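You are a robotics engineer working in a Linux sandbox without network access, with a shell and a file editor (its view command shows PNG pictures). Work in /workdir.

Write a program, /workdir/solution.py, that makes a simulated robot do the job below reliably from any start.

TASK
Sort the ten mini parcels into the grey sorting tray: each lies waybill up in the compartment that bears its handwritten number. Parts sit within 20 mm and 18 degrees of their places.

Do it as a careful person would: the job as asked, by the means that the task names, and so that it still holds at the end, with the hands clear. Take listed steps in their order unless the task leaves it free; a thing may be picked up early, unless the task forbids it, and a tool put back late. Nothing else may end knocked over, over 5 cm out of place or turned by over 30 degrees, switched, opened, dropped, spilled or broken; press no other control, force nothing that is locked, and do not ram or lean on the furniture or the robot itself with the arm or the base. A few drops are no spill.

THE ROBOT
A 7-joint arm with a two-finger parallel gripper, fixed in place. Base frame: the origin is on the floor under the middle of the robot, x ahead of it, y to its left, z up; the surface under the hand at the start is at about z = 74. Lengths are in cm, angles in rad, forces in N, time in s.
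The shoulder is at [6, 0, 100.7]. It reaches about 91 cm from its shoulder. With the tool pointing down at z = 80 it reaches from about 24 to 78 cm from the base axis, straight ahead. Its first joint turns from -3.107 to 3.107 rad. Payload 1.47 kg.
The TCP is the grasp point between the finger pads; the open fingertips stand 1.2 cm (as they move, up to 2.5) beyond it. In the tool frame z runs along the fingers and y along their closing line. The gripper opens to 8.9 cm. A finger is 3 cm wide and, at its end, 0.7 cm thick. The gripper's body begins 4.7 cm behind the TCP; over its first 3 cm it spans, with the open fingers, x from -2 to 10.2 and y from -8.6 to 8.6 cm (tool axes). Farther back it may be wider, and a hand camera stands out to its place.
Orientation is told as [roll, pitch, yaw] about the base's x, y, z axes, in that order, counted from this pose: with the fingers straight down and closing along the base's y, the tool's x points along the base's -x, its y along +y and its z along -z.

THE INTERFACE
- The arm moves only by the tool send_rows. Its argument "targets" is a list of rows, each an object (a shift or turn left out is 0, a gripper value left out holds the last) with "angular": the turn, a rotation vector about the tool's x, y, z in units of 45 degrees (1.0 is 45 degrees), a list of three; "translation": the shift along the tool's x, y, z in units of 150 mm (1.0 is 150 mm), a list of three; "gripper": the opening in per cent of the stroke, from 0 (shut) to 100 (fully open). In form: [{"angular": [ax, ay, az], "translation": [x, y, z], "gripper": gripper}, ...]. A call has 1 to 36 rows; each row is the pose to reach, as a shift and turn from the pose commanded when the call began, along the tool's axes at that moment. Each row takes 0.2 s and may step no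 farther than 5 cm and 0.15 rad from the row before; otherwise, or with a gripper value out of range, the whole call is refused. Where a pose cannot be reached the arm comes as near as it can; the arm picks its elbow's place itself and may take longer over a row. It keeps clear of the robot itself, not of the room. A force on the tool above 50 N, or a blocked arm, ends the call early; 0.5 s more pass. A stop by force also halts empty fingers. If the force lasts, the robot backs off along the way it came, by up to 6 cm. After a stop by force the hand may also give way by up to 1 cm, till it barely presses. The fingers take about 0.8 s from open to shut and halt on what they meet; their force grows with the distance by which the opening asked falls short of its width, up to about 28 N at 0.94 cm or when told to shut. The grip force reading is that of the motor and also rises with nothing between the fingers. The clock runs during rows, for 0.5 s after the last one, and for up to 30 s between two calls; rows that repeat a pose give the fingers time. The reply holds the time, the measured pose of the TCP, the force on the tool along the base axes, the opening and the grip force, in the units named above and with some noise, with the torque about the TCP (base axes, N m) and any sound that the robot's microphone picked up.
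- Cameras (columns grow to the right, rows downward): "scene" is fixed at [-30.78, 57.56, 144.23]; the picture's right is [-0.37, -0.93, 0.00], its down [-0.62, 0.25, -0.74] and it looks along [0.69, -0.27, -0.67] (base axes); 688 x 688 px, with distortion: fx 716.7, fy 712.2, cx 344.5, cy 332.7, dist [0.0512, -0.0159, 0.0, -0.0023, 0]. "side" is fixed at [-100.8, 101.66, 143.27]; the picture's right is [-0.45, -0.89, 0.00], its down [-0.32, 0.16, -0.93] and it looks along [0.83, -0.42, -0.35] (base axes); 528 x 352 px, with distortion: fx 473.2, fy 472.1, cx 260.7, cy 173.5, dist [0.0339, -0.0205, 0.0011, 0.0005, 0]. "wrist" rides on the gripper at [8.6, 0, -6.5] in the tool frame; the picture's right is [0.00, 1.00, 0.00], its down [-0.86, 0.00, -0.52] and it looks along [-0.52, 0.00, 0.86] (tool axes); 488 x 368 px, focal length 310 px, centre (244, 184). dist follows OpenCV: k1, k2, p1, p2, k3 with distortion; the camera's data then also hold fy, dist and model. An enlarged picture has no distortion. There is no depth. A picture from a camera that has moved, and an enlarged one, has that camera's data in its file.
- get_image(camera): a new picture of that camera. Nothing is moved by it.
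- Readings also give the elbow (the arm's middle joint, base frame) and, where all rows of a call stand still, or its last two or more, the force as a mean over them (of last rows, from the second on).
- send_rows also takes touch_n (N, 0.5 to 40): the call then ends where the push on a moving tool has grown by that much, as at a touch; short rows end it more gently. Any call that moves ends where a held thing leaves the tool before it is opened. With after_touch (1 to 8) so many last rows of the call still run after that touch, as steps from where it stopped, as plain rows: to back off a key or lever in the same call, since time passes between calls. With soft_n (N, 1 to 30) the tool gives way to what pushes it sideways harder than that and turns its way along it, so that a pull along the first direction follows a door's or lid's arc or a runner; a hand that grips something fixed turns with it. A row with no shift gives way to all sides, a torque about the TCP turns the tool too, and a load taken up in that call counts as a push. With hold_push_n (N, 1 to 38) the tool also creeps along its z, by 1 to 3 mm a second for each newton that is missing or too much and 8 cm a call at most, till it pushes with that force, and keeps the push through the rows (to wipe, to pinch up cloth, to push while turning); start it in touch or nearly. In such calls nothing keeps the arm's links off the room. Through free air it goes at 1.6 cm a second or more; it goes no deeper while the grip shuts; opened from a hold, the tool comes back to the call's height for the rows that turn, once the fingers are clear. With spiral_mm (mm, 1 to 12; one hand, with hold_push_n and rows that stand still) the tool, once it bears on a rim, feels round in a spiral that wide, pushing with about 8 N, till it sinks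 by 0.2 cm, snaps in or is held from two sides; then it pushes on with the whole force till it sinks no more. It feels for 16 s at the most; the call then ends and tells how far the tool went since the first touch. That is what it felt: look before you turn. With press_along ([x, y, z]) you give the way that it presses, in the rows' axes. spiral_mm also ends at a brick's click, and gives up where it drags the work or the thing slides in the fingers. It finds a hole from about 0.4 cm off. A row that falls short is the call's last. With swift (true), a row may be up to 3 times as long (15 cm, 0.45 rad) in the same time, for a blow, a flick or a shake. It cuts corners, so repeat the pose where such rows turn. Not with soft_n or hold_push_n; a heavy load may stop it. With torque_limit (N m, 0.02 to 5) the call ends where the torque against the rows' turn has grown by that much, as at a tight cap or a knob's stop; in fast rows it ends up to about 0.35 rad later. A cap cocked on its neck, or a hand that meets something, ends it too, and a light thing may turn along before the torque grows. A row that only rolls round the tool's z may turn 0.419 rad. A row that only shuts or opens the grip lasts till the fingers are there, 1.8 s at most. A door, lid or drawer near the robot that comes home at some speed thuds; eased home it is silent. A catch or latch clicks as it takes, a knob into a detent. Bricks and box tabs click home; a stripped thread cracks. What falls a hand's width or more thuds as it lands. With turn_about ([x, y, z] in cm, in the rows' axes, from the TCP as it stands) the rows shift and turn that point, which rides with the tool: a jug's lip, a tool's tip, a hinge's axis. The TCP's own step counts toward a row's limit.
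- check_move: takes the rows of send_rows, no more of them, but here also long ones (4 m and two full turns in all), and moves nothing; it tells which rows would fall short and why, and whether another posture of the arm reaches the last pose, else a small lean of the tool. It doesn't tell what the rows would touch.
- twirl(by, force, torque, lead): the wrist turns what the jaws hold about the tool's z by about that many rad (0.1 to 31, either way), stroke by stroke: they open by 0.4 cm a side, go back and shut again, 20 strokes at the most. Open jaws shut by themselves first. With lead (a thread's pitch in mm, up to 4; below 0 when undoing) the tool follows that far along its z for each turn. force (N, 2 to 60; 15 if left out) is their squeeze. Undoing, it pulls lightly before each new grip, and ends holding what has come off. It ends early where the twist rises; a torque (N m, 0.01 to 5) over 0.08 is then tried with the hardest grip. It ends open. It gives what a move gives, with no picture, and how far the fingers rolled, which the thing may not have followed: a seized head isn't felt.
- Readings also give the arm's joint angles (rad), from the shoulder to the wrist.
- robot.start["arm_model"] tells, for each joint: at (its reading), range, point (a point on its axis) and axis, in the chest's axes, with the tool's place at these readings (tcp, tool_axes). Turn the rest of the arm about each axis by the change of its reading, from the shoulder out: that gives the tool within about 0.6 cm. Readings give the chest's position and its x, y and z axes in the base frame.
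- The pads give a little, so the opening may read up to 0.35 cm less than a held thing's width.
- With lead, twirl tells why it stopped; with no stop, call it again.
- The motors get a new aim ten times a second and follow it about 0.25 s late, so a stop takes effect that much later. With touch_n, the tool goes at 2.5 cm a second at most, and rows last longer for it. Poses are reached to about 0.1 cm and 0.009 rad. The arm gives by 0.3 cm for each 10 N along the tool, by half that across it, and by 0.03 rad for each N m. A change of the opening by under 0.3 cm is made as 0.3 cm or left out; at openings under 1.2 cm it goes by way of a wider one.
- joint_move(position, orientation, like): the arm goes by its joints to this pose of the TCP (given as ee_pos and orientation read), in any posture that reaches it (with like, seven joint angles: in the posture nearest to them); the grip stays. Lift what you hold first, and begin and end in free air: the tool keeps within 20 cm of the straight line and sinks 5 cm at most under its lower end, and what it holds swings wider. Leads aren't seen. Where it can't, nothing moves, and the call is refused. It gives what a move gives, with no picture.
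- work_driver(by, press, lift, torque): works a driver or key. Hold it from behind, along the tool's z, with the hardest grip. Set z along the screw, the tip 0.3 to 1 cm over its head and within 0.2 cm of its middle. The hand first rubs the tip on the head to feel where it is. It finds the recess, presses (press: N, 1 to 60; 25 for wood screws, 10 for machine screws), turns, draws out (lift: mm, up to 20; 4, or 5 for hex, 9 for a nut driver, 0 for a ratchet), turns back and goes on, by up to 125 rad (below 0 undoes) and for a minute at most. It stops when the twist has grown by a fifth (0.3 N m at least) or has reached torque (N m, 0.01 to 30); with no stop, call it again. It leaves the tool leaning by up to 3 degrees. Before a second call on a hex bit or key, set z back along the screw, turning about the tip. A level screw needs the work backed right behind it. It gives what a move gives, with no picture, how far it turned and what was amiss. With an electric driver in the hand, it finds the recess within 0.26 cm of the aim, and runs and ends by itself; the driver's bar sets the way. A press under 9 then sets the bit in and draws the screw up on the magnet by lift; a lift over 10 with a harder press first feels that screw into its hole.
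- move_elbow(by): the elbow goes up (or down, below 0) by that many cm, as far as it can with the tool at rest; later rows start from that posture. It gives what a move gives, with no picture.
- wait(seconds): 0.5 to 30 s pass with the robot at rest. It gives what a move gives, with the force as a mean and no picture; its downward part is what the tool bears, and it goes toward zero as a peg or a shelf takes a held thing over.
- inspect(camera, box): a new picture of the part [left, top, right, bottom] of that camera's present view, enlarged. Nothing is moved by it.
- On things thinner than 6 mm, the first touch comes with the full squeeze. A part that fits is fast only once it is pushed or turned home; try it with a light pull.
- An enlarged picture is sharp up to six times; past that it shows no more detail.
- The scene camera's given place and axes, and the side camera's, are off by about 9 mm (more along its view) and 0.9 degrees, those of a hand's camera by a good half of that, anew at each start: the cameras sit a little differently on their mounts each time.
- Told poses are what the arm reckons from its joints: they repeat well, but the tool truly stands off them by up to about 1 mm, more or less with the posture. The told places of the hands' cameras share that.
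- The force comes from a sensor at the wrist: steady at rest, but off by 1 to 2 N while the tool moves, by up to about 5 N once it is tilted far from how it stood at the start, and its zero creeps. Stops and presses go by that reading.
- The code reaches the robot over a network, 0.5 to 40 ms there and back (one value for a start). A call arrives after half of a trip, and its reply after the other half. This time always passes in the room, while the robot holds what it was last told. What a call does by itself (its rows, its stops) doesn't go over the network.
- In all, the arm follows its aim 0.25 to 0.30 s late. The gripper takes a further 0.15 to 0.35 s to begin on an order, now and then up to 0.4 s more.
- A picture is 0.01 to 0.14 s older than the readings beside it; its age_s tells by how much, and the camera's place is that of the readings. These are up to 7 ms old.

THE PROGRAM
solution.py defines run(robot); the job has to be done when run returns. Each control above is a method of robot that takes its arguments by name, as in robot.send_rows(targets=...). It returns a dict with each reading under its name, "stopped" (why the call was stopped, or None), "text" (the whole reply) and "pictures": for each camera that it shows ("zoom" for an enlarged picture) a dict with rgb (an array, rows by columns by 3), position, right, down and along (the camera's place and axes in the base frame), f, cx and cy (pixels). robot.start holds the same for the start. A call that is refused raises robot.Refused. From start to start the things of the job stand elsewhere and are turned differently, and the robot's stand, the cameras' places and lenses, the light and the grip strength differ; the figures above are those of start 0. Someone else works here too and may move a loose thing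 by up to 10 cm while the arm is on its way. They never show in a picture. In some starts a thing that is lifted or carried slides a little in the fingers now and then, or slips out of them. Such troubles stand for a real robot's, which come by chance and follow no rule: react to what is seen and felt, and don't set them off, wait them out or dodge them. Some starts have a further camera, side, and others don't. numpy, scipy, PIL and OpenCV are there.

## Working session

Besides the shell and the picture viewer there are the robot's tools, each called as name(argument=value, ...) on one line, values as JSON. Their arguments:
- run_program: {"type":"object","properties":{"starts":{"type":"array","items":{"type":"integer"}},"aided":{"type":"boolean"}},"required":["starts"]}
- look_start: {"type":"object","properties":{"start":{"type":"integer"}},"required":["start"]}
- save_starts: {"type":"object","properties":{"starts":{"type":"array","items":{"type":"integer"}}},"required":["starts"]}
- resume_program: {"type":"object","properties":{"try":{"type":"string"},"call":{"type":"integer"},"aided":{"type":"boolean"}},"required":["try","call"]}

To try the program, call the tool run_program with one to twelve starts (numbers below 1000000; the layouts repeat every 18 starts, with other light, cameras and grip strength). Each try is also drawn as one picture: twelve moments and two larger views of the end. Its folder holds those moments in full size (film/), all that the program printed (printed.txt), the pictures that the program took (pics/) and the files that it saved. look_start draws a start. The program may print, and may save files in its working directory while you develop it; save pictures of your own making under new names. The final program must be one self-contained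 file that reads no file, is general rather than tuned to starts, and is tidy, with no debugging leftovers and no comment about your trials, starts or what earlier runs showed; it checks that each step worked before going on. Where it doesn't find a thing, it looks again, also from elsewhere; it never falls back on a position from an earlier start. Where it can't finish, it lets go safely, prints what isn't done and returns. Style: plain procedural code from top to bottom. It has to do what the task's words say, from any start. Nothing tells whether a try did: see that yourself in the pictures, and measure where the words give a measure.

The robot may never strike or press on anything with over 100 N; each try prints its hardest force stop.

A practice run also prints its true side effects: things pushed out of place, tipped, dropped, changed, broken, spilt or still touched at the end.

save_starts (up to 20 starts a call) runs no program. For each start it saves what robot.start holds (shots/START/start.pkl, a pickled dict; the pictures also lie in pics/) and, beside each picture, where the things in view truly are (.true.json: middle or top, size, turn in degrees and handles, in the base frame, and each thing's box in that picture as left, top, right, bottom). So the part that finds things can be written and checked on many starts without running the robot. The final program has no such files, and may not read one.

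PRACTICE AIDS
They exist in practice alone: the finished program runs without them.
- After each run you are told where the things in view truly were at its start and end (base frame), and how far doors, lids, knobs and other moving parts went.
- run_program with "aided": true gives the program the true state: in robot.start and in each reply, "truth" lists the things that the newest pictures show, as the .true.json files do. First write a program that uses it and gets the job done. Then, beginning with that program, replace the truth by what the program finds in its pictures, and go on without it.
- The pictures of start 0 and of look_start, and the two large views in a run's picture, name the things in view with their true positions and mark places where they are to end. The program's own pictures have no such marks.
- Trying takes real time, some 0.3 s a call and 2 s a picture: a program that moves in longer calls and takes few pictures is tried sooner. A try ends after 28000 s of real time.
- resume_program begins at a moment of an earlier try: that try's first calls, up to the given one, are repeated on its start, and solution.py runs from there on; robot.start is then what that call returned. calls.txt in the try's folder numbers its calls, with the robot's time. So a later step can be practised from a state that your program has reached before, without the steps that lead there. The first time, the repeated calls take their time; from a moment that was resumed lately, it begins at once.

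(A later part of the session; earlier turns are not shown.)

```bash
                @ frame(turn(way * UP), height / 2 * UP - edge))
        goals.append((pose, 10 * abs(roll) + 0.5 * abs(shift) + 1.5 * lift))
    return Record(poses=np.array([g[0] for g in goals]), costs=np.array([g[1] for g in goals]),
                  in_tray=True)


def table_goals(s, parcel, ups):
    """Free places on the table for a parcel with one of these of its axes upward, from which
    its next step can be taken."""
    boxes, poses, costs = obstacles(s, parcel), [], []
    length, depth, _ = s.table.size
    spots = table_grid(s, 0, 3.5).reshape(-1, 3)
    x, y, _ = local(s.table.pose, spots).T
    room = np.min([box_distance(box, spots + UP) for box in boxes]
                  + [length / 2 - np.abs(x) - 3, depth / 2 - np.abs(y) - 3], 0)
    reach = np.linalg.norm(spots[:, :2] - s.arm.points[0, :2], axis=1)
    worth = (0.02 * np.linalg.norm(spots - parcel.pose[:3, 3], axis=1) - 0.2 * np.minimum(room, 11)
             + 0.06 * np.maximum(np.abs(reach - 48) - 8, 0))
    best = [k for k in np.argsort(worth) if room[k] > 4][:36]
    for up in ups:
        side = np.roll(np.abs(up), 1)
        rest = np.array([side, np.cross(up, side), up], float)
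        axes = turn(np.arange(12)[:, None] * np.pi / 6 * UP) @ s.table.pose[:3, :3] @ rest
        middles = spots[best] + half_height(rest, parcel.size) * UP
        found = frame(axes, middles[:, None]).reshape(-1, 4, 4)
        free = room_clearance(s, raised_skin(found, parcel.size), 0, boxes) > 1.5
        ready = np.zeros(len(found), bool)
        for axis, hold in next_holds(parcel.size, rest):
            tools = found @ hold
            open_gap = parcel.size[axis] + 2.2
            good = np.flatnonzero(free & ~ready & (hand_clearance(s, tools, open_gap, boxes) > 0.5)
                                  & (hand_clearance(s, backed(tools, HOVER), open_gap, boxes) > 2))
            which, joints = postures(s.arm, tools[good])
            if len(which):
                hover, reached = solve(s.arm, joints, backed(tools[good[which]], HOVER), 5)
                reached &= np.maximum(strain(s.arm, joints), strain(s.arm, hover)) < 1
                reached &= np.minimum(arm_clearance(s, joints, boxes), arm_clearance(s, hover, boxes)) > 2.5
                ready[good[which[reached]]] = True
        poses.append(found[free])
        costs.append((np.repeat(worth[best], 12) + 4 * ~ready)[free])
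    return Record(poses=np.concatenate(poses), costs=np.concatenate(costs), in_tray=False)


def skin(size):
    """Points all over a box."""
    shares = itertools.product(np.linspace(-0.5, 0.5, 5), (-0.5, 0, 0.5), (-0.5, 0.5))
    return np.array(list(shares)) * size


def raised_skin(poses, size):
    """The points of boxes that rest on the table, lifted to the height of the tray's rim."""
    points = placed(poses, skin(size))
    points[..., 2] = np.maximum(points[..., 2], points[..., 2].min(initial=1e3) + TRAY_SIZE[2])
    return points


def next_holds(size, rest):
    """Closing axes and tool poses, in a parcel's frame, that would serve its next step."""
    up = rest[2]
    if up[2] > 0.5:
        axis, sign, lean = 1, [-1, 1], [0, 0]
    elif abs(up[0]) > 0.5:
        axis, sign, lean = 1, [-1, -1, 1, 1], [-0.7, 0.9, -0.7, 0.9]
    else:
        axis, sign, lean = 1 if abs(up[2]) > 0.5 else 2, [-1, 1], [0.8, 0.8]
    none = np.zeros(len(sign))
    tools = grasp_poses(size, frame(rest), axis, np.array(sign), np.array(lean, float), none, none,
                        none + 2.4)[0]
    holds = np.linalg.inv(frame(rest)) @ tools
    return [(axis, hold) for hold in holds if abs(up[0]) < 0.5 or hold[2, 2] < 0]


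def find_route(s, parcel, grasp, goal):
    """Tool poses that carry a held parcel from where it is to above a goal pose of the tool: as
    low, as short and as little over other things as will do. None if there is no such way."""
    boxes, share = obstacles(s, parcel), np.linspace(0, 1, 41)
    ends = np.array([grasp.tool, goal])
    start, end = ends @ grasp.hold
    first, last = Rotation.from_matrix(ends[:, :3, :3] @ TOOL_DOWN).as_euler("ZXY")
    change = wrapped(last - first)
    bearings = np.arctan2(*(ends[:, :2, 3] - s.arm.points[0, :2]).T[::-1])
    swings = [swing for swing in change[0] + 2 * np.pi * np.array([-1, 0, 1])
              if abs(grasp.joints[6] + wrapped(np.diff(bearings)[0]) - swing) < 3.9]
    vias = np.vstack([(start + end)[:3, 3] / 2, table_grid(s, 0, 8)[1:, 1:].reshape(-1, 3) - 0.0])
    timings = [(2 * share, share),
               (np.interp(share, [0, 0.33, 0.67, 1], [0, 1, 1, 2]), np.clip(3 * share - 1, 0, 1))]
    bottoms = [pose[2, 3] - half_height(pose, parcel.size) - s.floor for pose in (start, end)]
    levels = [level for level in (3.0, 6.3, 9.0, 12.5, 17.0) if level > max(bottoms[1] + 1.5, bottoms[0] - 1)]
    ways = []
    for via, (along, turned) in itertools.product(vias, timings):
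        line = np.transpose([np.interp(along, [0, 1, 2], [start[k, 3], via[k], end[k, 3]]) for k in (0, 1)])
        points = np.c_[line, 0 * share + s.floor + 1]
        x, y, _ = local(s.table.pose, points).T
        edge = np.minimum(y + s.table.size[1] / 2, s.table.size[0] / 2 - np.abs(x))
        over = sum(box_distance(box, points) < 3 for box in boxes)
        steps = np.linalg.norm(np.diff(line, axis=0), axis=1)
        cost = steps @ (0.02 + 0.04 * over + 0.05 * np.maximum(8 - edge, 0))[1:] + 0.1 * (turned[1] == 0)
        ways += [(cost + 0.2 * level + 0.1 * abs(swing), line, turned, level, swing)
                 for level in levels for swing in swings]
    ways.sort(key=lambda way: way[0])
    tight = hand_clearance(s, ends, grasp.width, boxes) - 0.15
    needed = np.minimum(np.minimum(tight[0] + 8 * share, tight[1] + 8 * (1 - share)), 0.9)
    for k in range(0, min(len(ways), 600), 30):
        costs, lines, turned, level, swing = (np.array(part) for part in zip(*ways[k:k + 30]))
        angles = first + turned[..., None] * np.c_[swing, np.tile(change[1:], (len(swing), 1))][:, None]
        axes = Rotation.from_euler("ZXY", angles.reshape(-1, 3)).as_matrix() @ TOOL_DOWN
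        axes = axes.reshape(len(swing), -1, 3, 3) @ grasp.hold[:3, :3]
        heights = s.floor + level[:, None] + half_height(axes, parcel.size)
        carried = frame(axes, np.dstack([lines, heights]))
        paths = carried @ np.linalg.inv(grasp.hold)
        room = np.minimum(hand_clearance(s, paths, grasp.width, boxes),
                          room_clearance(s, placed(carried, skin(parcel.size)), 0, boxes))
        clear = (room >= needed).all(1)
        if not clear.any():
            continue
        paths, worst = paths[clear], 0
        joints = np.tile(grasp.joints, (len(paths), 1))
        for tools in [*paths.transpose(1, 0, 2, 3), np.tile(goal, (len(paths), 1, 1))]:
            joints, reached = solve(s.arm, joints, tools, 3)
            reached &= arm_clearance(s, joints, boxes) > 1
            worst = np.maximum(worst, np.where(reached, strain(s.arm, joints), np.inf))
        if worst.min() < 2.7:
            return paths[np.argmin(costs[clear] + np.where(worst < 2.7, worst, np.inf))]
    return None


def plan_carry(s, parcel, grasps, goals):
    """The best of the grasps and goals that go together, with the route between; or None."""
    if not grasps or not len(goals.poses):
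        return None
    boxes = obstacles(s, parcel)
    tools = goals.poses[None] @ np.linalg.inv([grasp.hold for grasp in grasps])[:, None]
    swing = 1 - np.einsum("gi,gki->gk", [grasp.tool[:3, 1] for grasp in grasps], tools[..., :3, 1])
    costs = (np.array([grasp.cost for grasp in grasps])[:, None] + goals.costs
             + tilt_cost(tools[..., 2, 2]) + 0.15 * swing)
    order = np.argsort(costs, axis=None)[:min(np.isfinite(costs).sum(), 20000)]
    tried = []
    for batch in np.array_split(order, len(order) // 500 + 1):
        g, k = np.unravel_index(batch, costs.shape)
        room = np.zeros(len(g))
        for width in {grasp.width for grasp in grasps}:
            same = np.array([grasps[n].width == width for n in g], bool)
            room[same] = hand_clearance(s, tools[g, k][same], width + (0.3 if goals.in_tray else 1.6), boxes)
        good = np.flatnonzero(room > (0.08 if goals.in_tray else 0.4))
        which, joints = postures(s.arm, tools[g, k][good])
        if not len(which):
            continue
        which = good[which]
        total = costs[g, k][which] + strain(s.arm, joints) - 2 * np.minimum(room[which], 0.5)
        total[arm_clearance(s, joints, boxes) < 1.5] = np.inf
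        for n in np.argsort(total)[:np.isfinite(total).sum()]:
            grasp, tool = grasps[g[which[n]]], tools[g[which[n]], k[which[n]]]
            if any(apart(grasp.tool, a)[1] < 0.15 and apart(tool, b)[1] < 0.15 and apart(tool, b)[0] < 8
                   and abs(grasp.joints[6] - roll) < 1 for a, b, roll in tried):
                continue
            route = find_route(s, parcel, grasp, tool)
            if route is not None:
                return Record(grasp=grasp, goals=goals, goal=goals.poses[k[which[n]]], route=route)
            tried.append((grasp.tool, tool, grasp.joints[6]))
            if len(tried) == 10:
                return None
    return None


def upward_axis(pose):
    """The axis of a box that points most nearly up, in its own frame."""
    axis = np.argmax(np.abs(pose[2, :3]))
    return np.eye(3)[axis] * np.sign(pose[2, axis])


def plan_step(s, parcel):
    """A parcel's next step: into the tray if its waybill is up, from its end onto its back, and
    from any other side onto its end. Failing that, to a roomier place as it lies."""
    up, upright = upward_axis(parcel.pose), range(-30, 31, 10)
    plan = None
    if up[2] > 0.5:
        if parcel.place is not None and compartment_is_free(s, parcel):
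            plan = plan_carry(s, parcel, grasp_options(s, parcel, upright), tray_goals(s, parcel))
    elif on_table(s, parcel):
        ups = [UP] if abs(up[0]) > 0.5 else [[1, 0, 0], [-1, 0, 0]]
        grasps = grasp_options(s, parcel, [-60, -50, -40, -30, 30, 40, 50, 60])
        plan = plan_carry(s, parcel, grasps, table_goals(s, parcel, ups))
    return plan or plan_carry(s, parcel, grasp_options(s, parcel, upright), table_goals(s, parcel, [up]))


def compartment_is_free(s, parcel):
    space = make_box(raised(compartments(s)[parcel.place], 4), [11, 6, 8])
    return all(box_distance(space, placed(other.pose, skin(other.size))).min() > 0
               for other in s.parcels if other is not parcel)


EOF
cat > dev/p8_act.py <<'EOF'
# ---------------------------------------------------------------- looking

def look_over(s, stations):
    """Views of the table; a station is a target and an eye, each as x, y in the table's frame."""
    views = []
    for target, eye in stations:
        eyes = [[eye[0] * k, eye[1] - back, height] for k, back, height in
                ((1, 0, 36), (0.85, 4, 34), (1, -6, 34), (0.6, 8, 32))]
        if aim_camera(s, placed(s.table.pose, np.array([[*target, 1]]))[0], placed(s.table.pose, np.array(eyes))):
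            note(s, s.robot.wait(seconds=0.5))
            views.append(s.robot.get_image(camera="wrist")["pictures"]["wrist"])
    return views


def survey(s):
    """Pictures of the whole table, from other places each time."""
    s.surveys += 1
    rng, end = np.random.default_rng(s.surveys), s.table.size[0] / 2
    stations = [((end - 12, 6), (end - 16, 4)), ((end - 12, -2), (end - 12, -12)), ((end - 20, 4), (end - 32, -4)),
                ((14, 0), (18, -12)), ((8, 0), (8, 4))]
    stations = np.array(stations + [((0, 0), (0, -8))] + list(np.array(stations[::-1]) * [-1, 1]), float)
    stations[:, 1] += rng.uniform(-5, 5, (len(stations), 2)) * (s.surveys > 1)
    set_grip(s, STROKE)
    return look_over(s, stations if local(s.table.pose, s.tool[:3, 3])[0] > 0 else stations[::-1])


def look_at(s, spot, sides, distance=24):
    """Views of a spot from the given sides: level directions, as long as the slope wanted."""
    views = []
    for side in sides:
        eyes = [spot + far * unit(UP + k * turn(swing * UP) @ side) for k, swing, far in
                ((1, 0, distance), (0.8, 0.5, distance), (0.8, -0.5, distance), (0.45, 0, distance + 3),
                 (0, 0, distance + 4))]
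        inward = unit((s.arm.points[0] - spot) * [1, 1, 0])
        if aim_camera(s, spot, eyes + [spot + (distance + 4) * unit(UP + 0.6 * inward + 0.3 * side)]):
            views.append(snapshot(s))
    return views


def get_bearings(s):
    """Find the table, the tray and its numbers, and the parcels."""
    fixed = [picture for name, picture in s.robot.start["pictures"].items() if name != "wrist"]
    for picture in sorted(fixed, key=lambda picture: -picture["rgb"].size):
        if s.table is None and colour_cast(picture) is not None:
            s.table = find_table(s, [make_view(picture, colour_cast(picture))])
    if s.table is None:
        raise Trouble("the table was not found")
    pictures = []
    for _ in range(3):
        pictures += survey(s)
        casts = [cast for cast in map(colour_cast, pictures) if cast is not None]
        if not casts:
            continue
        s.cast = np.median(casts, 0)
        s.tray = find_tray(s, [wrist_view(s, picture) for picture in pictures])
        if s.tray is None:
            continue
        x, y, _ = local(s.table.pose, s.tray.pose[:3, 3])
        pictures += look_over(s, [((x, y), (x + side, y - 8)) for side in (-20, 20)])
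        views = [wrist_view(s, picture) for picture in pictures]
        if calibrate(s, views) + calibrate(s, views) == 0:
            continue
        s.numbers = read_labels(s, views)
        if s.numbers is not None:
            refit_table(s, views)
            s.wall_margin = 0.0
            update_parcels(s, views)
            return
    raise Trouble("the tray and its numbers were not found")


def take_stock(s):
    """Look over the whole table again for the tray and the parcels."""
    views = [wrist_view(s, picture) for picture in survey(s)]
    if any(tray_has_moved(s, view) for view in views):
        tray = find_tray(s, views)
        if tray is None:
            raise Trouble("the tray was not found")
        for parcel in s.parcels:
            if is_sorted(s, parcel):
                parcel.pose = tray.pose @ np.linalg.inv(s.tray.pose) @ parcel.pose
        s.tray = tray
    s.stale = False
    update_parcels(s, views)


def check_tray(s, views):
    if any(tray_has_moved(s, view) for view in views):
        s.stale = True
        raise Trouble("the tray has moved")


def study(s, parcel):
    """Measure a parcel from close by, find its waybill and read it if it is up."""
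    spot, up = parcel.pose[:3, 3], upward_axis(parcel.pose)
    across = unit(parcel.pose[:3, 1 if abs(up[2]) > 0.5 else 2] * [1, 1, 0])
    along = np.cross(UP, across)
    sides = [0.7 * across + 0.25 * along, -0.7 * across + 0.25 * along, -0.3 * along]
    if not on_table(s, parcel):
        sides.insert(2, 0.7 * along)
    set_grip(s, STROKE)
    views = look_at(s, spot, sides)
    if len(views) < 2:
        raise Trouble("a parcel could not be looked at")
    check_tray(s, views)
    marks = [parcel_marks(s, view) for view in views]
    fit = refit_parcel(s, parcel, views, marks, 0.4 if parcel.paper is None else 1e-3)
    parcel.pose, parcel.size = fit.box.pose, fit.box.size
    if fit.share < 0.7 or is_gone(parcel, views, marks):
        s.parcels = [other for other in s.parcels if other is not parcel]
    update_parcels(s, views)
    found = min(s.parcels, key=lambda other: np.linalg.norm(other.pose[:3, 3] - spot), default=None)
    if found is None or np.linalg.norm(found.pose[:3, 3] - spot) > 4:
        raise Trouble("a parcel is no longer where it was")
    found.failures = parcel.failures
    if found.paper is None and turn_z_to_waybill(found, views) and found.pose[2, 2] > 0.7:
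        if not read_waybill(s, found, close_up(s, views[-1], found)):
            found.failures += 1
            if found.failures < 3:
                raise Trouble("a waybill could not be read")
    assign_numbers(s)
    return found


# ---------------------------------------------------------------- picking and placing

def check_hold(s, parcel, grasp):
    """Make sure that the parcel is still between the fingers."""
    if s.gap < grasp.width - 0.9:
        s.held = None
        s.parcels = [other for other in s.parcels if other is not parcel]
        s.lost = (s.tool @ grasp.hold)[:3, 3]
        raise Trouble("a parcel slipped out of the fingers")


def measure_hold(s, parcel, grasp):
    """See how the parcel sits in the fingers; tells whether it was seen well, and the view."""
    view = snapshot(s)
    parcel.pose = view.tool @ grasp.hold
    marks = parcel_marks(s, view)
    spread = [1.5, 0.1, 1.0, 0.1, 0.3, 0.03] + [1e-3] * 3
    fit = fit_box(parcel, parcel_sights(parcel, [view], [marks]), spread, axes=view.tool[:3, :3], reach=1.5)
    if fit.good > 8:
        parcel.pose, grasp.hold = fit.box.pose, np.linalg.inv(view.tool) @ fit.box.pose
    grasp.tool, grasp.joints = s.tool, s.joints
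    return view


def pick(s, parcel, grasp):
    """Take a parcel and lift it just clear."""
    set_grip(s, grasp.opening)
    if not travel(s, grasp.hover):
        raise Trouble("there is no way to a parcel")
    view = snapshot(s)
    marks = [parcel_marks(s, view)]
    fit = refit_parcel(s, parcel, [view], marks, reach=0.8)
    distance, angle = apart(fit.box.pose, parcel.pose)
    if is_gone(parcel, [view], marks) or distance > 0.7 or angle > 0.15:
        raise Trouble("a parcel has moved")
    check_tray(s, [view])
    if not (follow(s, [backed(grasp.tool, 5.5)]) and follow(s, [grasp.tool], step=0.5, touch_n=6)):
        follow(s, [backed(s.tool, HOVER)])
        raise Trouble("the fingers met something on their way down")
    set_grip(s, grasp.width - 1.5)
    if not -0.9 < s.gap - grasp.width < 0.7 + 4 * abs(s.tool[2, 1]):
        set_grip(s, grasp.opening)
        follow(s, [backed(s.tool, HOVER)])
        raise Trouble("the fingers did not close on the parcel")
    s.held = parcel, grasp
    follow(s, [raised(s.tool, 3)], step=1.0)
    check_hold(s, parcel, grasp)
    grasp.width = s.gap + 0.1
    measure_hold(s, parcel, grasp)


def lower(s, tool, allowance):
    """Let the held parcel down till it touches; False if that is more than allowance too soon."""
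    if follow(s, [raised(tool, 0.7)], step=0.45, touch_n=5):
        follow(s, [raised(tool, -0.4)], step=0.12, touch_n=3)
    return s.tool[2, 3] - tool[2, 3] < allowance


def release(s, grasp, spare):
    set_grip(s, s.gap + spare)
    s.held = None
    follow(s, [backed(s.tool, 4)], step=1.0)
    follow(s, [backed(s.tool, HOVER - 4)])


def place(s, parcel, grasp, goals):
    """Carry the held parcel to the best of the goals and let it go there; False if it still is held."""
    for _ in range(4):
        plan = plan_carry(s, parcel, [grasp], goals)
        if plan is None:
            return False
        arrived = follow(s, plan.route, step=2.0)
        check_hold(s, parcel, grasp)
        before = grasp.hold
        view = measure_hold(s, parcel, grasp)
        if goals.in_tray:
            check_tray(s, [view])
        distance, angle = apart(before, grasp.hold)
        if not arrived or distance > 0.4 or angle > 0.07:
            continue
        tool = plan.goal @ np.linalg.inv(grasp.hold)
        above = raised(tool, s.tool[2, 3] - tool[2, 3])
        follow(s, [above])
        landed = lower(s, tool, 0.9)
        check_hold(s, parcel, grasp)
        if landed:
            release(s, grasp, 0.7 if goals.in_tray else 1.8)
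            parcel.pose = levelled(plan.goal)
            parcel.pose[2, 3] = s.floor + goals.in_tray * TRAY_SHEET + half_height(parcel.pose, parcel.size)
            view = snapshot(s)
            parcel.pose = refit_parcel(s, parcel, [view], [parcel_marks(s, view)]).box.pose
            return True
        follow(s, [above], step=1.0)
        check_hold(s, parcel, grasp)
        measure_hold(s, parcel, grasp)
    return False


def set_aside(s):
    """Put what the hand holds down on the table."""
    parcel, grasp = s.held
    if not place(s, parcel, grasp, table_goals(s, parcel, [upward_axis(parcel.pose)])):
        follow(s, [raised(s.tool, s.floor - corners(parcel)[:, 2].min() - 1)], step=0.3, touch_n=4)
        parcel.pose = s.tool @ grasp.hold
        release(s, grasp, 1.0)


def advance(s, parcel):
    """Take one parcel one step nearer to its compartment."""
    parcel = study(s, parcel)
    if is_sorted(s, parcel) or must_wait(s, parcel):
        return
    parcel.failures += 1
    plan = plan_step(s, parcel)
    if plan is None:
        parcel.failures += 1
        raise Trouble("a parcel can't be taken where it lies")
    pick(s, parcel, plan.grasp)
    if not place(s, parcel, plan.grasp, plan.goals):
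        raise Trouble("a parcel could not be put where it was meant to go")
    parcel.failures -= 1


# ---------------------------------------------------------------- the job

def must_wait(s, parcel):
    """Whether a parcel that is ready for the tray should let another go first: the one that takes
    up its compartment, or the neighbour by a wall, for which the hand needs its room."""
    if parcel.place is None or parcel.pose[2, 2] < 0.7 or not on_table(s, parcel) or s.impatient:
        return False
    floors = compartments(s)
    filled = [other.place for other in s.parcels if is_sorted(s, other)]
    for place, floor in enumerate(floors):
        beside = 1 < np.linalg.norm(floor[:3, 3] - floors[parcel.place][:3, 3]) < 9
        linkage = placed(floor, np.array([[0, -7.8, 8], [0, 7.8, 8]]))
        if beside and place not in filled and room_clearance(s, linkage, 0, []) < 0:
            return True
    return not compartment_is_free(s, parcel)


def next_parcel(s):
    """The parcel to deal with next: strays in the tray, then those that lie waybill up."""
    def rank(parcel):
        up = upward_axis(parcel.pose)
        stage = 0 if not on_table(s, parcel) else 1 if abs(up[0]) > 0.5 else 2 if up[2] > 0.5 else 3
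        return (stage + 1.5 * parcel.failures + 9 * must_wait(s, parcel)
                + np.linalg.norm(parcel.pose[:3, 3] - s.tool[:3, 3]) / 100)

    s.impatient = False
    parcel = min((parcel for parcel in s.parcels if not is_sorted(s, parcel)), key=rank, default=None)
    s.impatient = parcel is not None and must_wait(s, parcel)
    return parcel


def inspect_tray(s):
    """Look at the full tray; tells whether every parcel lies in it as it should."""
    set_grip(s, STROKE)
    views = []
    for x in (-11, 0, 11):
        spot = placed(s.tray.pose, np.array([[x, 0, 3]]))[0]
        views += look_at(s, spot, [-0.2 * s.table.pose[:3, 1]], 22)
    check_tray(s, views)
    marks = update_parcels(s, views)
    for parcel in list(s.parcels):
        fit = refit_parcel(s, parcel, views, marks)
        parcel.pose = fit.box.pose
        if fit.good < 20:
            parcel.paper = parcel.misfit = parcel.place = None
    return sum(is_sorted(s, parcel) for parcel in s.parcels) == PARCEL_COUNT


def sort_parcels(s):
    """Work until all is sorted, or until nothing more comes of it; tells whether all is sorted."""
    searches = 0
    for _ in range(70):
        try:
            if s.held is not None:
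                set_aside(s)
            if s.lost is not None:
                spot, s.lost = np.r_[s.lost[:2], s.floor + 2], None
                follow(s, [raised(s.tool, 6)])
                set_grip(s, STROKE)
                update_parcels(s, look_at(s, spot, 0.5 * turn(np.arange(3)[:, None] * 2.1 * UP)[:, 0], 28))
            if s.stale or (len(s.parcels) < PARCEL_COUNT and searches < 2):
                take_stock(s)
                searches = searches + 1 if len(s.parcels) < PARCEL_COUNT else 0
                continue
            parcel = next_parcel(s)
            if parcel is None:
                if len(s.parcels) < PARCEL_COUNT:
                    return False
                if inspect_tray(s):
                    return True
            elif parcel.failures > 8:
                return False
            else:
                advance(s, parcel)
        except Trouble as trouble:
            print(f"Trying again: {trouble}.")
    return False


def run(robot):
    s = Record(robot=robot, arm=read_arm(robot.start), digits=digit_samples(), floor=TABLE_Z, table=None,
               tray=None, numbers=None, parcels=[], correction=np.eye(4), wall_margin=2.0, held=None,
               lost=None, stale=False, impatient=False, surveys=0)
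    note(s, robot.start)
    s.mount = np.linalg.inv(s.tool) @ camera_pose(robot.start["pictures"]["wrist"])
    try:
        get_bearings(s)
        if sort_parcels(s):
            print("All ten parcels lie waybill up in their compartments.")
            return
    except Trouble as trouble:
        print(f"Stopped: {trouble}.")
    filled = [parcel.place for parcel in s.parcels if is_sorted(s, parcel)]
    missing = [number for place, number in enumerate(s.numbers or []) if place not in filled]
    print("Not done: no parcel is sorted." if not filled else f"Not done: the parcels numbered {missing}.")
EOF
cat > dev/debug.py <<'EOF'


# ======== development logging (not part of the final program)
import pickle, time, traceback, os
_log=open('log.txt','w'); _t0=time.time(); _S=[None]; _pics=[]; _events=[]
np.set_printoptions(precision=2,suppress=True,linewidth=200)
def L(*a):
    print(f'[{time.time()-_t0:5.0f} c{_calls[0]}]',*a,file=_log,flush=True)
_calls=[0]
def desc(s,p):
    if p is None: return 'None'
    x=local(s.table.pose,p.pose[:3,3]); n=getattr(p,'place',None)
    return f"#{s.numbers[n] if n is not None else '?'} tb({x[0]:.1f},{x[1]:.1f}) z{p.pose[2,3]-s.floor:.2f} up{p.pose[2,:3]} size{p.size}"
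def eul(T): return np.degrees(Rotation.from_matrix(T[:3,:3]@TOOL_DOWN).as_euler('ZXY')).round(0)
def _wrap(name,after=None,before=None):
    f=globals()[name]
    def g(*a,**k):
        if before: before(*a,**k)
        t=time.time(); r=f(*a,**k)
        if after: after(r,time.time()-t,*a,**k)
        return r
    globals()[name]=g
def _state(s):
    import copy
    return copy.deepcopy({k:v for k,v in vars(s).items() if k not in('robot','digits')})
def _wv(r,t,s,picture):
    if not any(p is picture for p,_ in _pics): _pics.append((picture,dict(call=_calls[0],state=_state(s))))
_wrap('wrist_view',_wv)
_wrap('get_bearings',lambda r,t,s:(L('bearings corr',s.correction[:3,3],np.degrees(Rotation.from_matrix(s.correction[:3,:3]).as_rotvec()),'floor',round(s.floor,2),'table',s.table.pose[:2,3],s.table.size,'tray',s.tray.pose[:3,3],local(s.table.pose,s.tray.pose[:3,3]),s.numbers),[L('   ',desc(s,p)) for p in s.parcels]))
_wrap('refit_parcel',lambda r,t,s,p,v,*a,**k:L('  refit',len(v),'views good',r.good,'share %.2f'%r.share,'moved %.2f %.2f'%apart(r.box.pose,p.pose),r.box.size))
_wrap('study',lambda r,t,s,p:L('study ->',desc(s,r),'misfit',None if r.misfit is None else np.sort(r.misfit)[:2]),lambda s,p:L('STUDY',desc(s,p),'n',len(s.parcels)))
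_wrap('plan_carry',lambda r,t,s,p,g,goals:L(f'  plan {t:.1f}s grasps {len(g)} goals {len(goals.poses)} tray {goals.in_tray} ->',None if r is None else f"grasp {eul(r.grasp.tool)} {getattr(r.grasp,'kind',[0]*4)[3]} open {r.grasp.opening:.1f} cost {r.grasp.cost:.1f} goal {local(s.table.pose,r.goal[:3,3])} up {r.goal[2,:3].round(1)} hand {eul(r.route[-1])} level {(r.route[-1]@r.grasp.hold)[2,3]-r.goal[2,3]:.1f}"))
_h=[None]
def _mh(r,t,s,p,g):
    d=np.linalg.inv(frame(origin=_h[0][:3,3]))@g.hold; L('  hold shift',d[:3,3],'turn',np.degrees(Rotation.from_matrix(g.hold[:3,:3]@_h[0][:3,:3].T).as_rotvec()).round(1),'gap',s.gap,'fit',_fit[0].good,'%.2f'%_fit[0].share)
_fit=[None]
_wrap('fit_box',lambda r,*a,**k:_fit.__setitem__(0,r))
_wrap('measure_hold',_mh,lambda s,p,g:_h.__setitem__(0,g.hold))
_wrap('lower',lambda r,t,s,tool,*a:L('  lowered',r,'dz %.2f'%(s.tool[2,3]-tool[2,3]),'dxy',s.tool[:2,3]-tool[:2,3],'touch' if s.stopped else 'no touch',s.joints))
_wrap('follow',lambda r,t,s,poses,**k:None if r or k.get('step')==0.12 else L('  follow stopped',s.stopped,k,'off %.2f %.2f'%apart(s.tool,poses[-1]),s.joints))
_wrap('travel',lambda r,t,s,g:None if r else L('  travel failed',g))
_wrap('place',lambda r,t,s,p,g,goals:L('placed',r,desc(s,p),'sorted',is_sorted(s,p),(np.linalg.inv(compartments(s)[p.place])@p.pose)[:3,3] if p.place is not None else ''))
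_wrap('take_stock',lambda r,t,s:L('STOCK',len(s.parcels)))
_wrap('inspect_tray',lambda r,t,s:(L('INSPECT',r),[L('   ',desc(s,p),(np.linalg.inv(compartments(s)[p.place])@p.pose)[:3,3] if p.place is not None else '') for p in s.parcels]))
_ti=Trouble.__init__
def _tinit(self,m): _ti(self,m); L('TROUBLE',m); _events.append(m)
Trouble.__init__=_tinit
class _Robot:
    def __init__(s,r): s._r=r; s.start=r.start; s.Refused=r.Refused
    def __getattr__(s,n):
        def f(**k):
            _calls[0]+=1
            try: r=getattr(s._r,n)(**k)
            except s._r.Refused as e: L('  REFUSED',n,e); raise
            extra=[x for x in r if x not in ('stopped','text','t','ee_pos','orientation','force','mean force','wrist_torque','finger_gap','grasp_force','joint angles','elbow','chest position','chest axes','pictures','truth','taken',"joints allow a turn about the tool's z of") and 'times' not in x]
            if extra: L('  extra',n,{x:r[x] for x in extra})
            return r
        return f
_run=run
def run(robot):
    try: _run(_Robot(robot))
    finally:
        L('END'); pickle.dump([({k:v for k,v in p.items() if k!='rgb'},m) for p,m in _pics],open('pics.pkl','wb'))
EOF
cat > dev/build.sh <<'EOF'
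#!/bin/bash
cd /workdir; cat dev/p[1-8]_*.py > dev/final.py
if [ "$1" = final ]; then cp dev/final.py solution.py; else cat dev/final.py dev/debug.py > solution.py; fi
python3 -c "import ast;ast.parse(open('/workdir/solution.py').read())"; wc -l dev/final.py
EOF
chmod +x dev/build.sh; dev/build.sh
cat > viz/t5.py <<'EOF'
import pickle, sys, time, json
exec(open('dev/final.py').read())
np.set_printoptions(precision=2,suppress=True,linewidth=150)
t=time.time(); DIG=digit_samples(); print('digits',time.time()-t)
for n in map(int,sys.argv[1:]):
    tp,ts,st,out=pickle.load(open(f'runs/006_start{n}/data.pkl','rb'))
    t=time.time()
    s=Record(arm=read_arm(st),tray=None,parcels=[],correction=np.eye(4),floor=74.,gap=8.9,digits=DIG,wall_margin=0,impatient=False)
    note(s,st); s.mount=np.linalg.inv(s.tool)@camera_pose(st['pictures']['wrist'])
    p=st['pictures']['scene']; s.table=find_table(s,[make_view(p,colour_cast(p))]); s.cast=np.median([colour_cast(o[3]) for o in out],0)
    views=[wrist_view(s,o[3]) for o in out]
    s.tray=find_tray(s,views); ok=calibrate(s,views),calibrate(s,views)
    print(n,'cal',ok,s.correction[:3,3],'tray',s.tray.pose[:3,3],s.tray.size,np.degrees(np.arctan2(*s.tray.pose[1::-1,0])).round(1),time.time()-t)
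    s.numbers=read_labels(s,views); refit_table(s,views); print(' table',s.table.pose[:3,3],s.table.size,s.numbers,time.time()-t)
    update_parcels(s,views); print(' parcels',len(s.parcels),time.time()-t, [tray_has_moved(s,v) for v in views].count(True))
    truth=json.load(open('shots/14/pics/000_scene.true.json'))['things'][1:]
    for p in sorted(s.parcels,key=lambda p:p.size[0]):
        seen=turn_z_to_waybill(p,views); r=''
        if seen and p.pose[2,2]>0.7:
            v=max(views,key=lambda v:unit(p.pose[:3,3]-v.pose[:3,3])@v.pose[:3,2])
            if read_waybill(s,p,v): r=(s.numbers[np.argmin(p.misfit)],np.sort(p.misfit)[:2],p.paper.size[:2],p.paper.pose[:2,3]); assign_numbers(s)
            else: r='unread'
        e=''
        if n==14:
            tr=min(truth,key=lambda x:np.linalg.norm(p.pose[:3,3]-x['centre'])); e=(p.pose[:3,3]-tr['centre'],p.size-np.array(tr['size'])[[1,0,2]],((np.degrees(np.arctan2(*p.pose[1::-1,0]))-tr['yaw']+90)%180-90).round(1))
        t=time.time(); plan=plan_step(s,p)
        print('  ',p.size.round(1),seen,upward_axis(p.pose),*r if r!='unread' else [r],*e,'| plan %.1fs'%(time.time()-t),None if plan is None else (plan.goals.in_tray,upward_axis(plan.goal)))
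EOF
python3 viz/t5.py 14 2
```

```text
1655 dev/final.py
digits 0.8999764919281006Traceback (most recent call last):
  File "/workdir/viz/t5.py", line 12, in <module>
    s.tray=find_tray(s,views); ok=calibrate(s,views),calibrate(s,views)
                                  ~~~~~~~~~^^^^^^^^^
  File "<string>", line 859, in calibrate
AttributeError: 'NoneType' object has no attribute 'pose'
```

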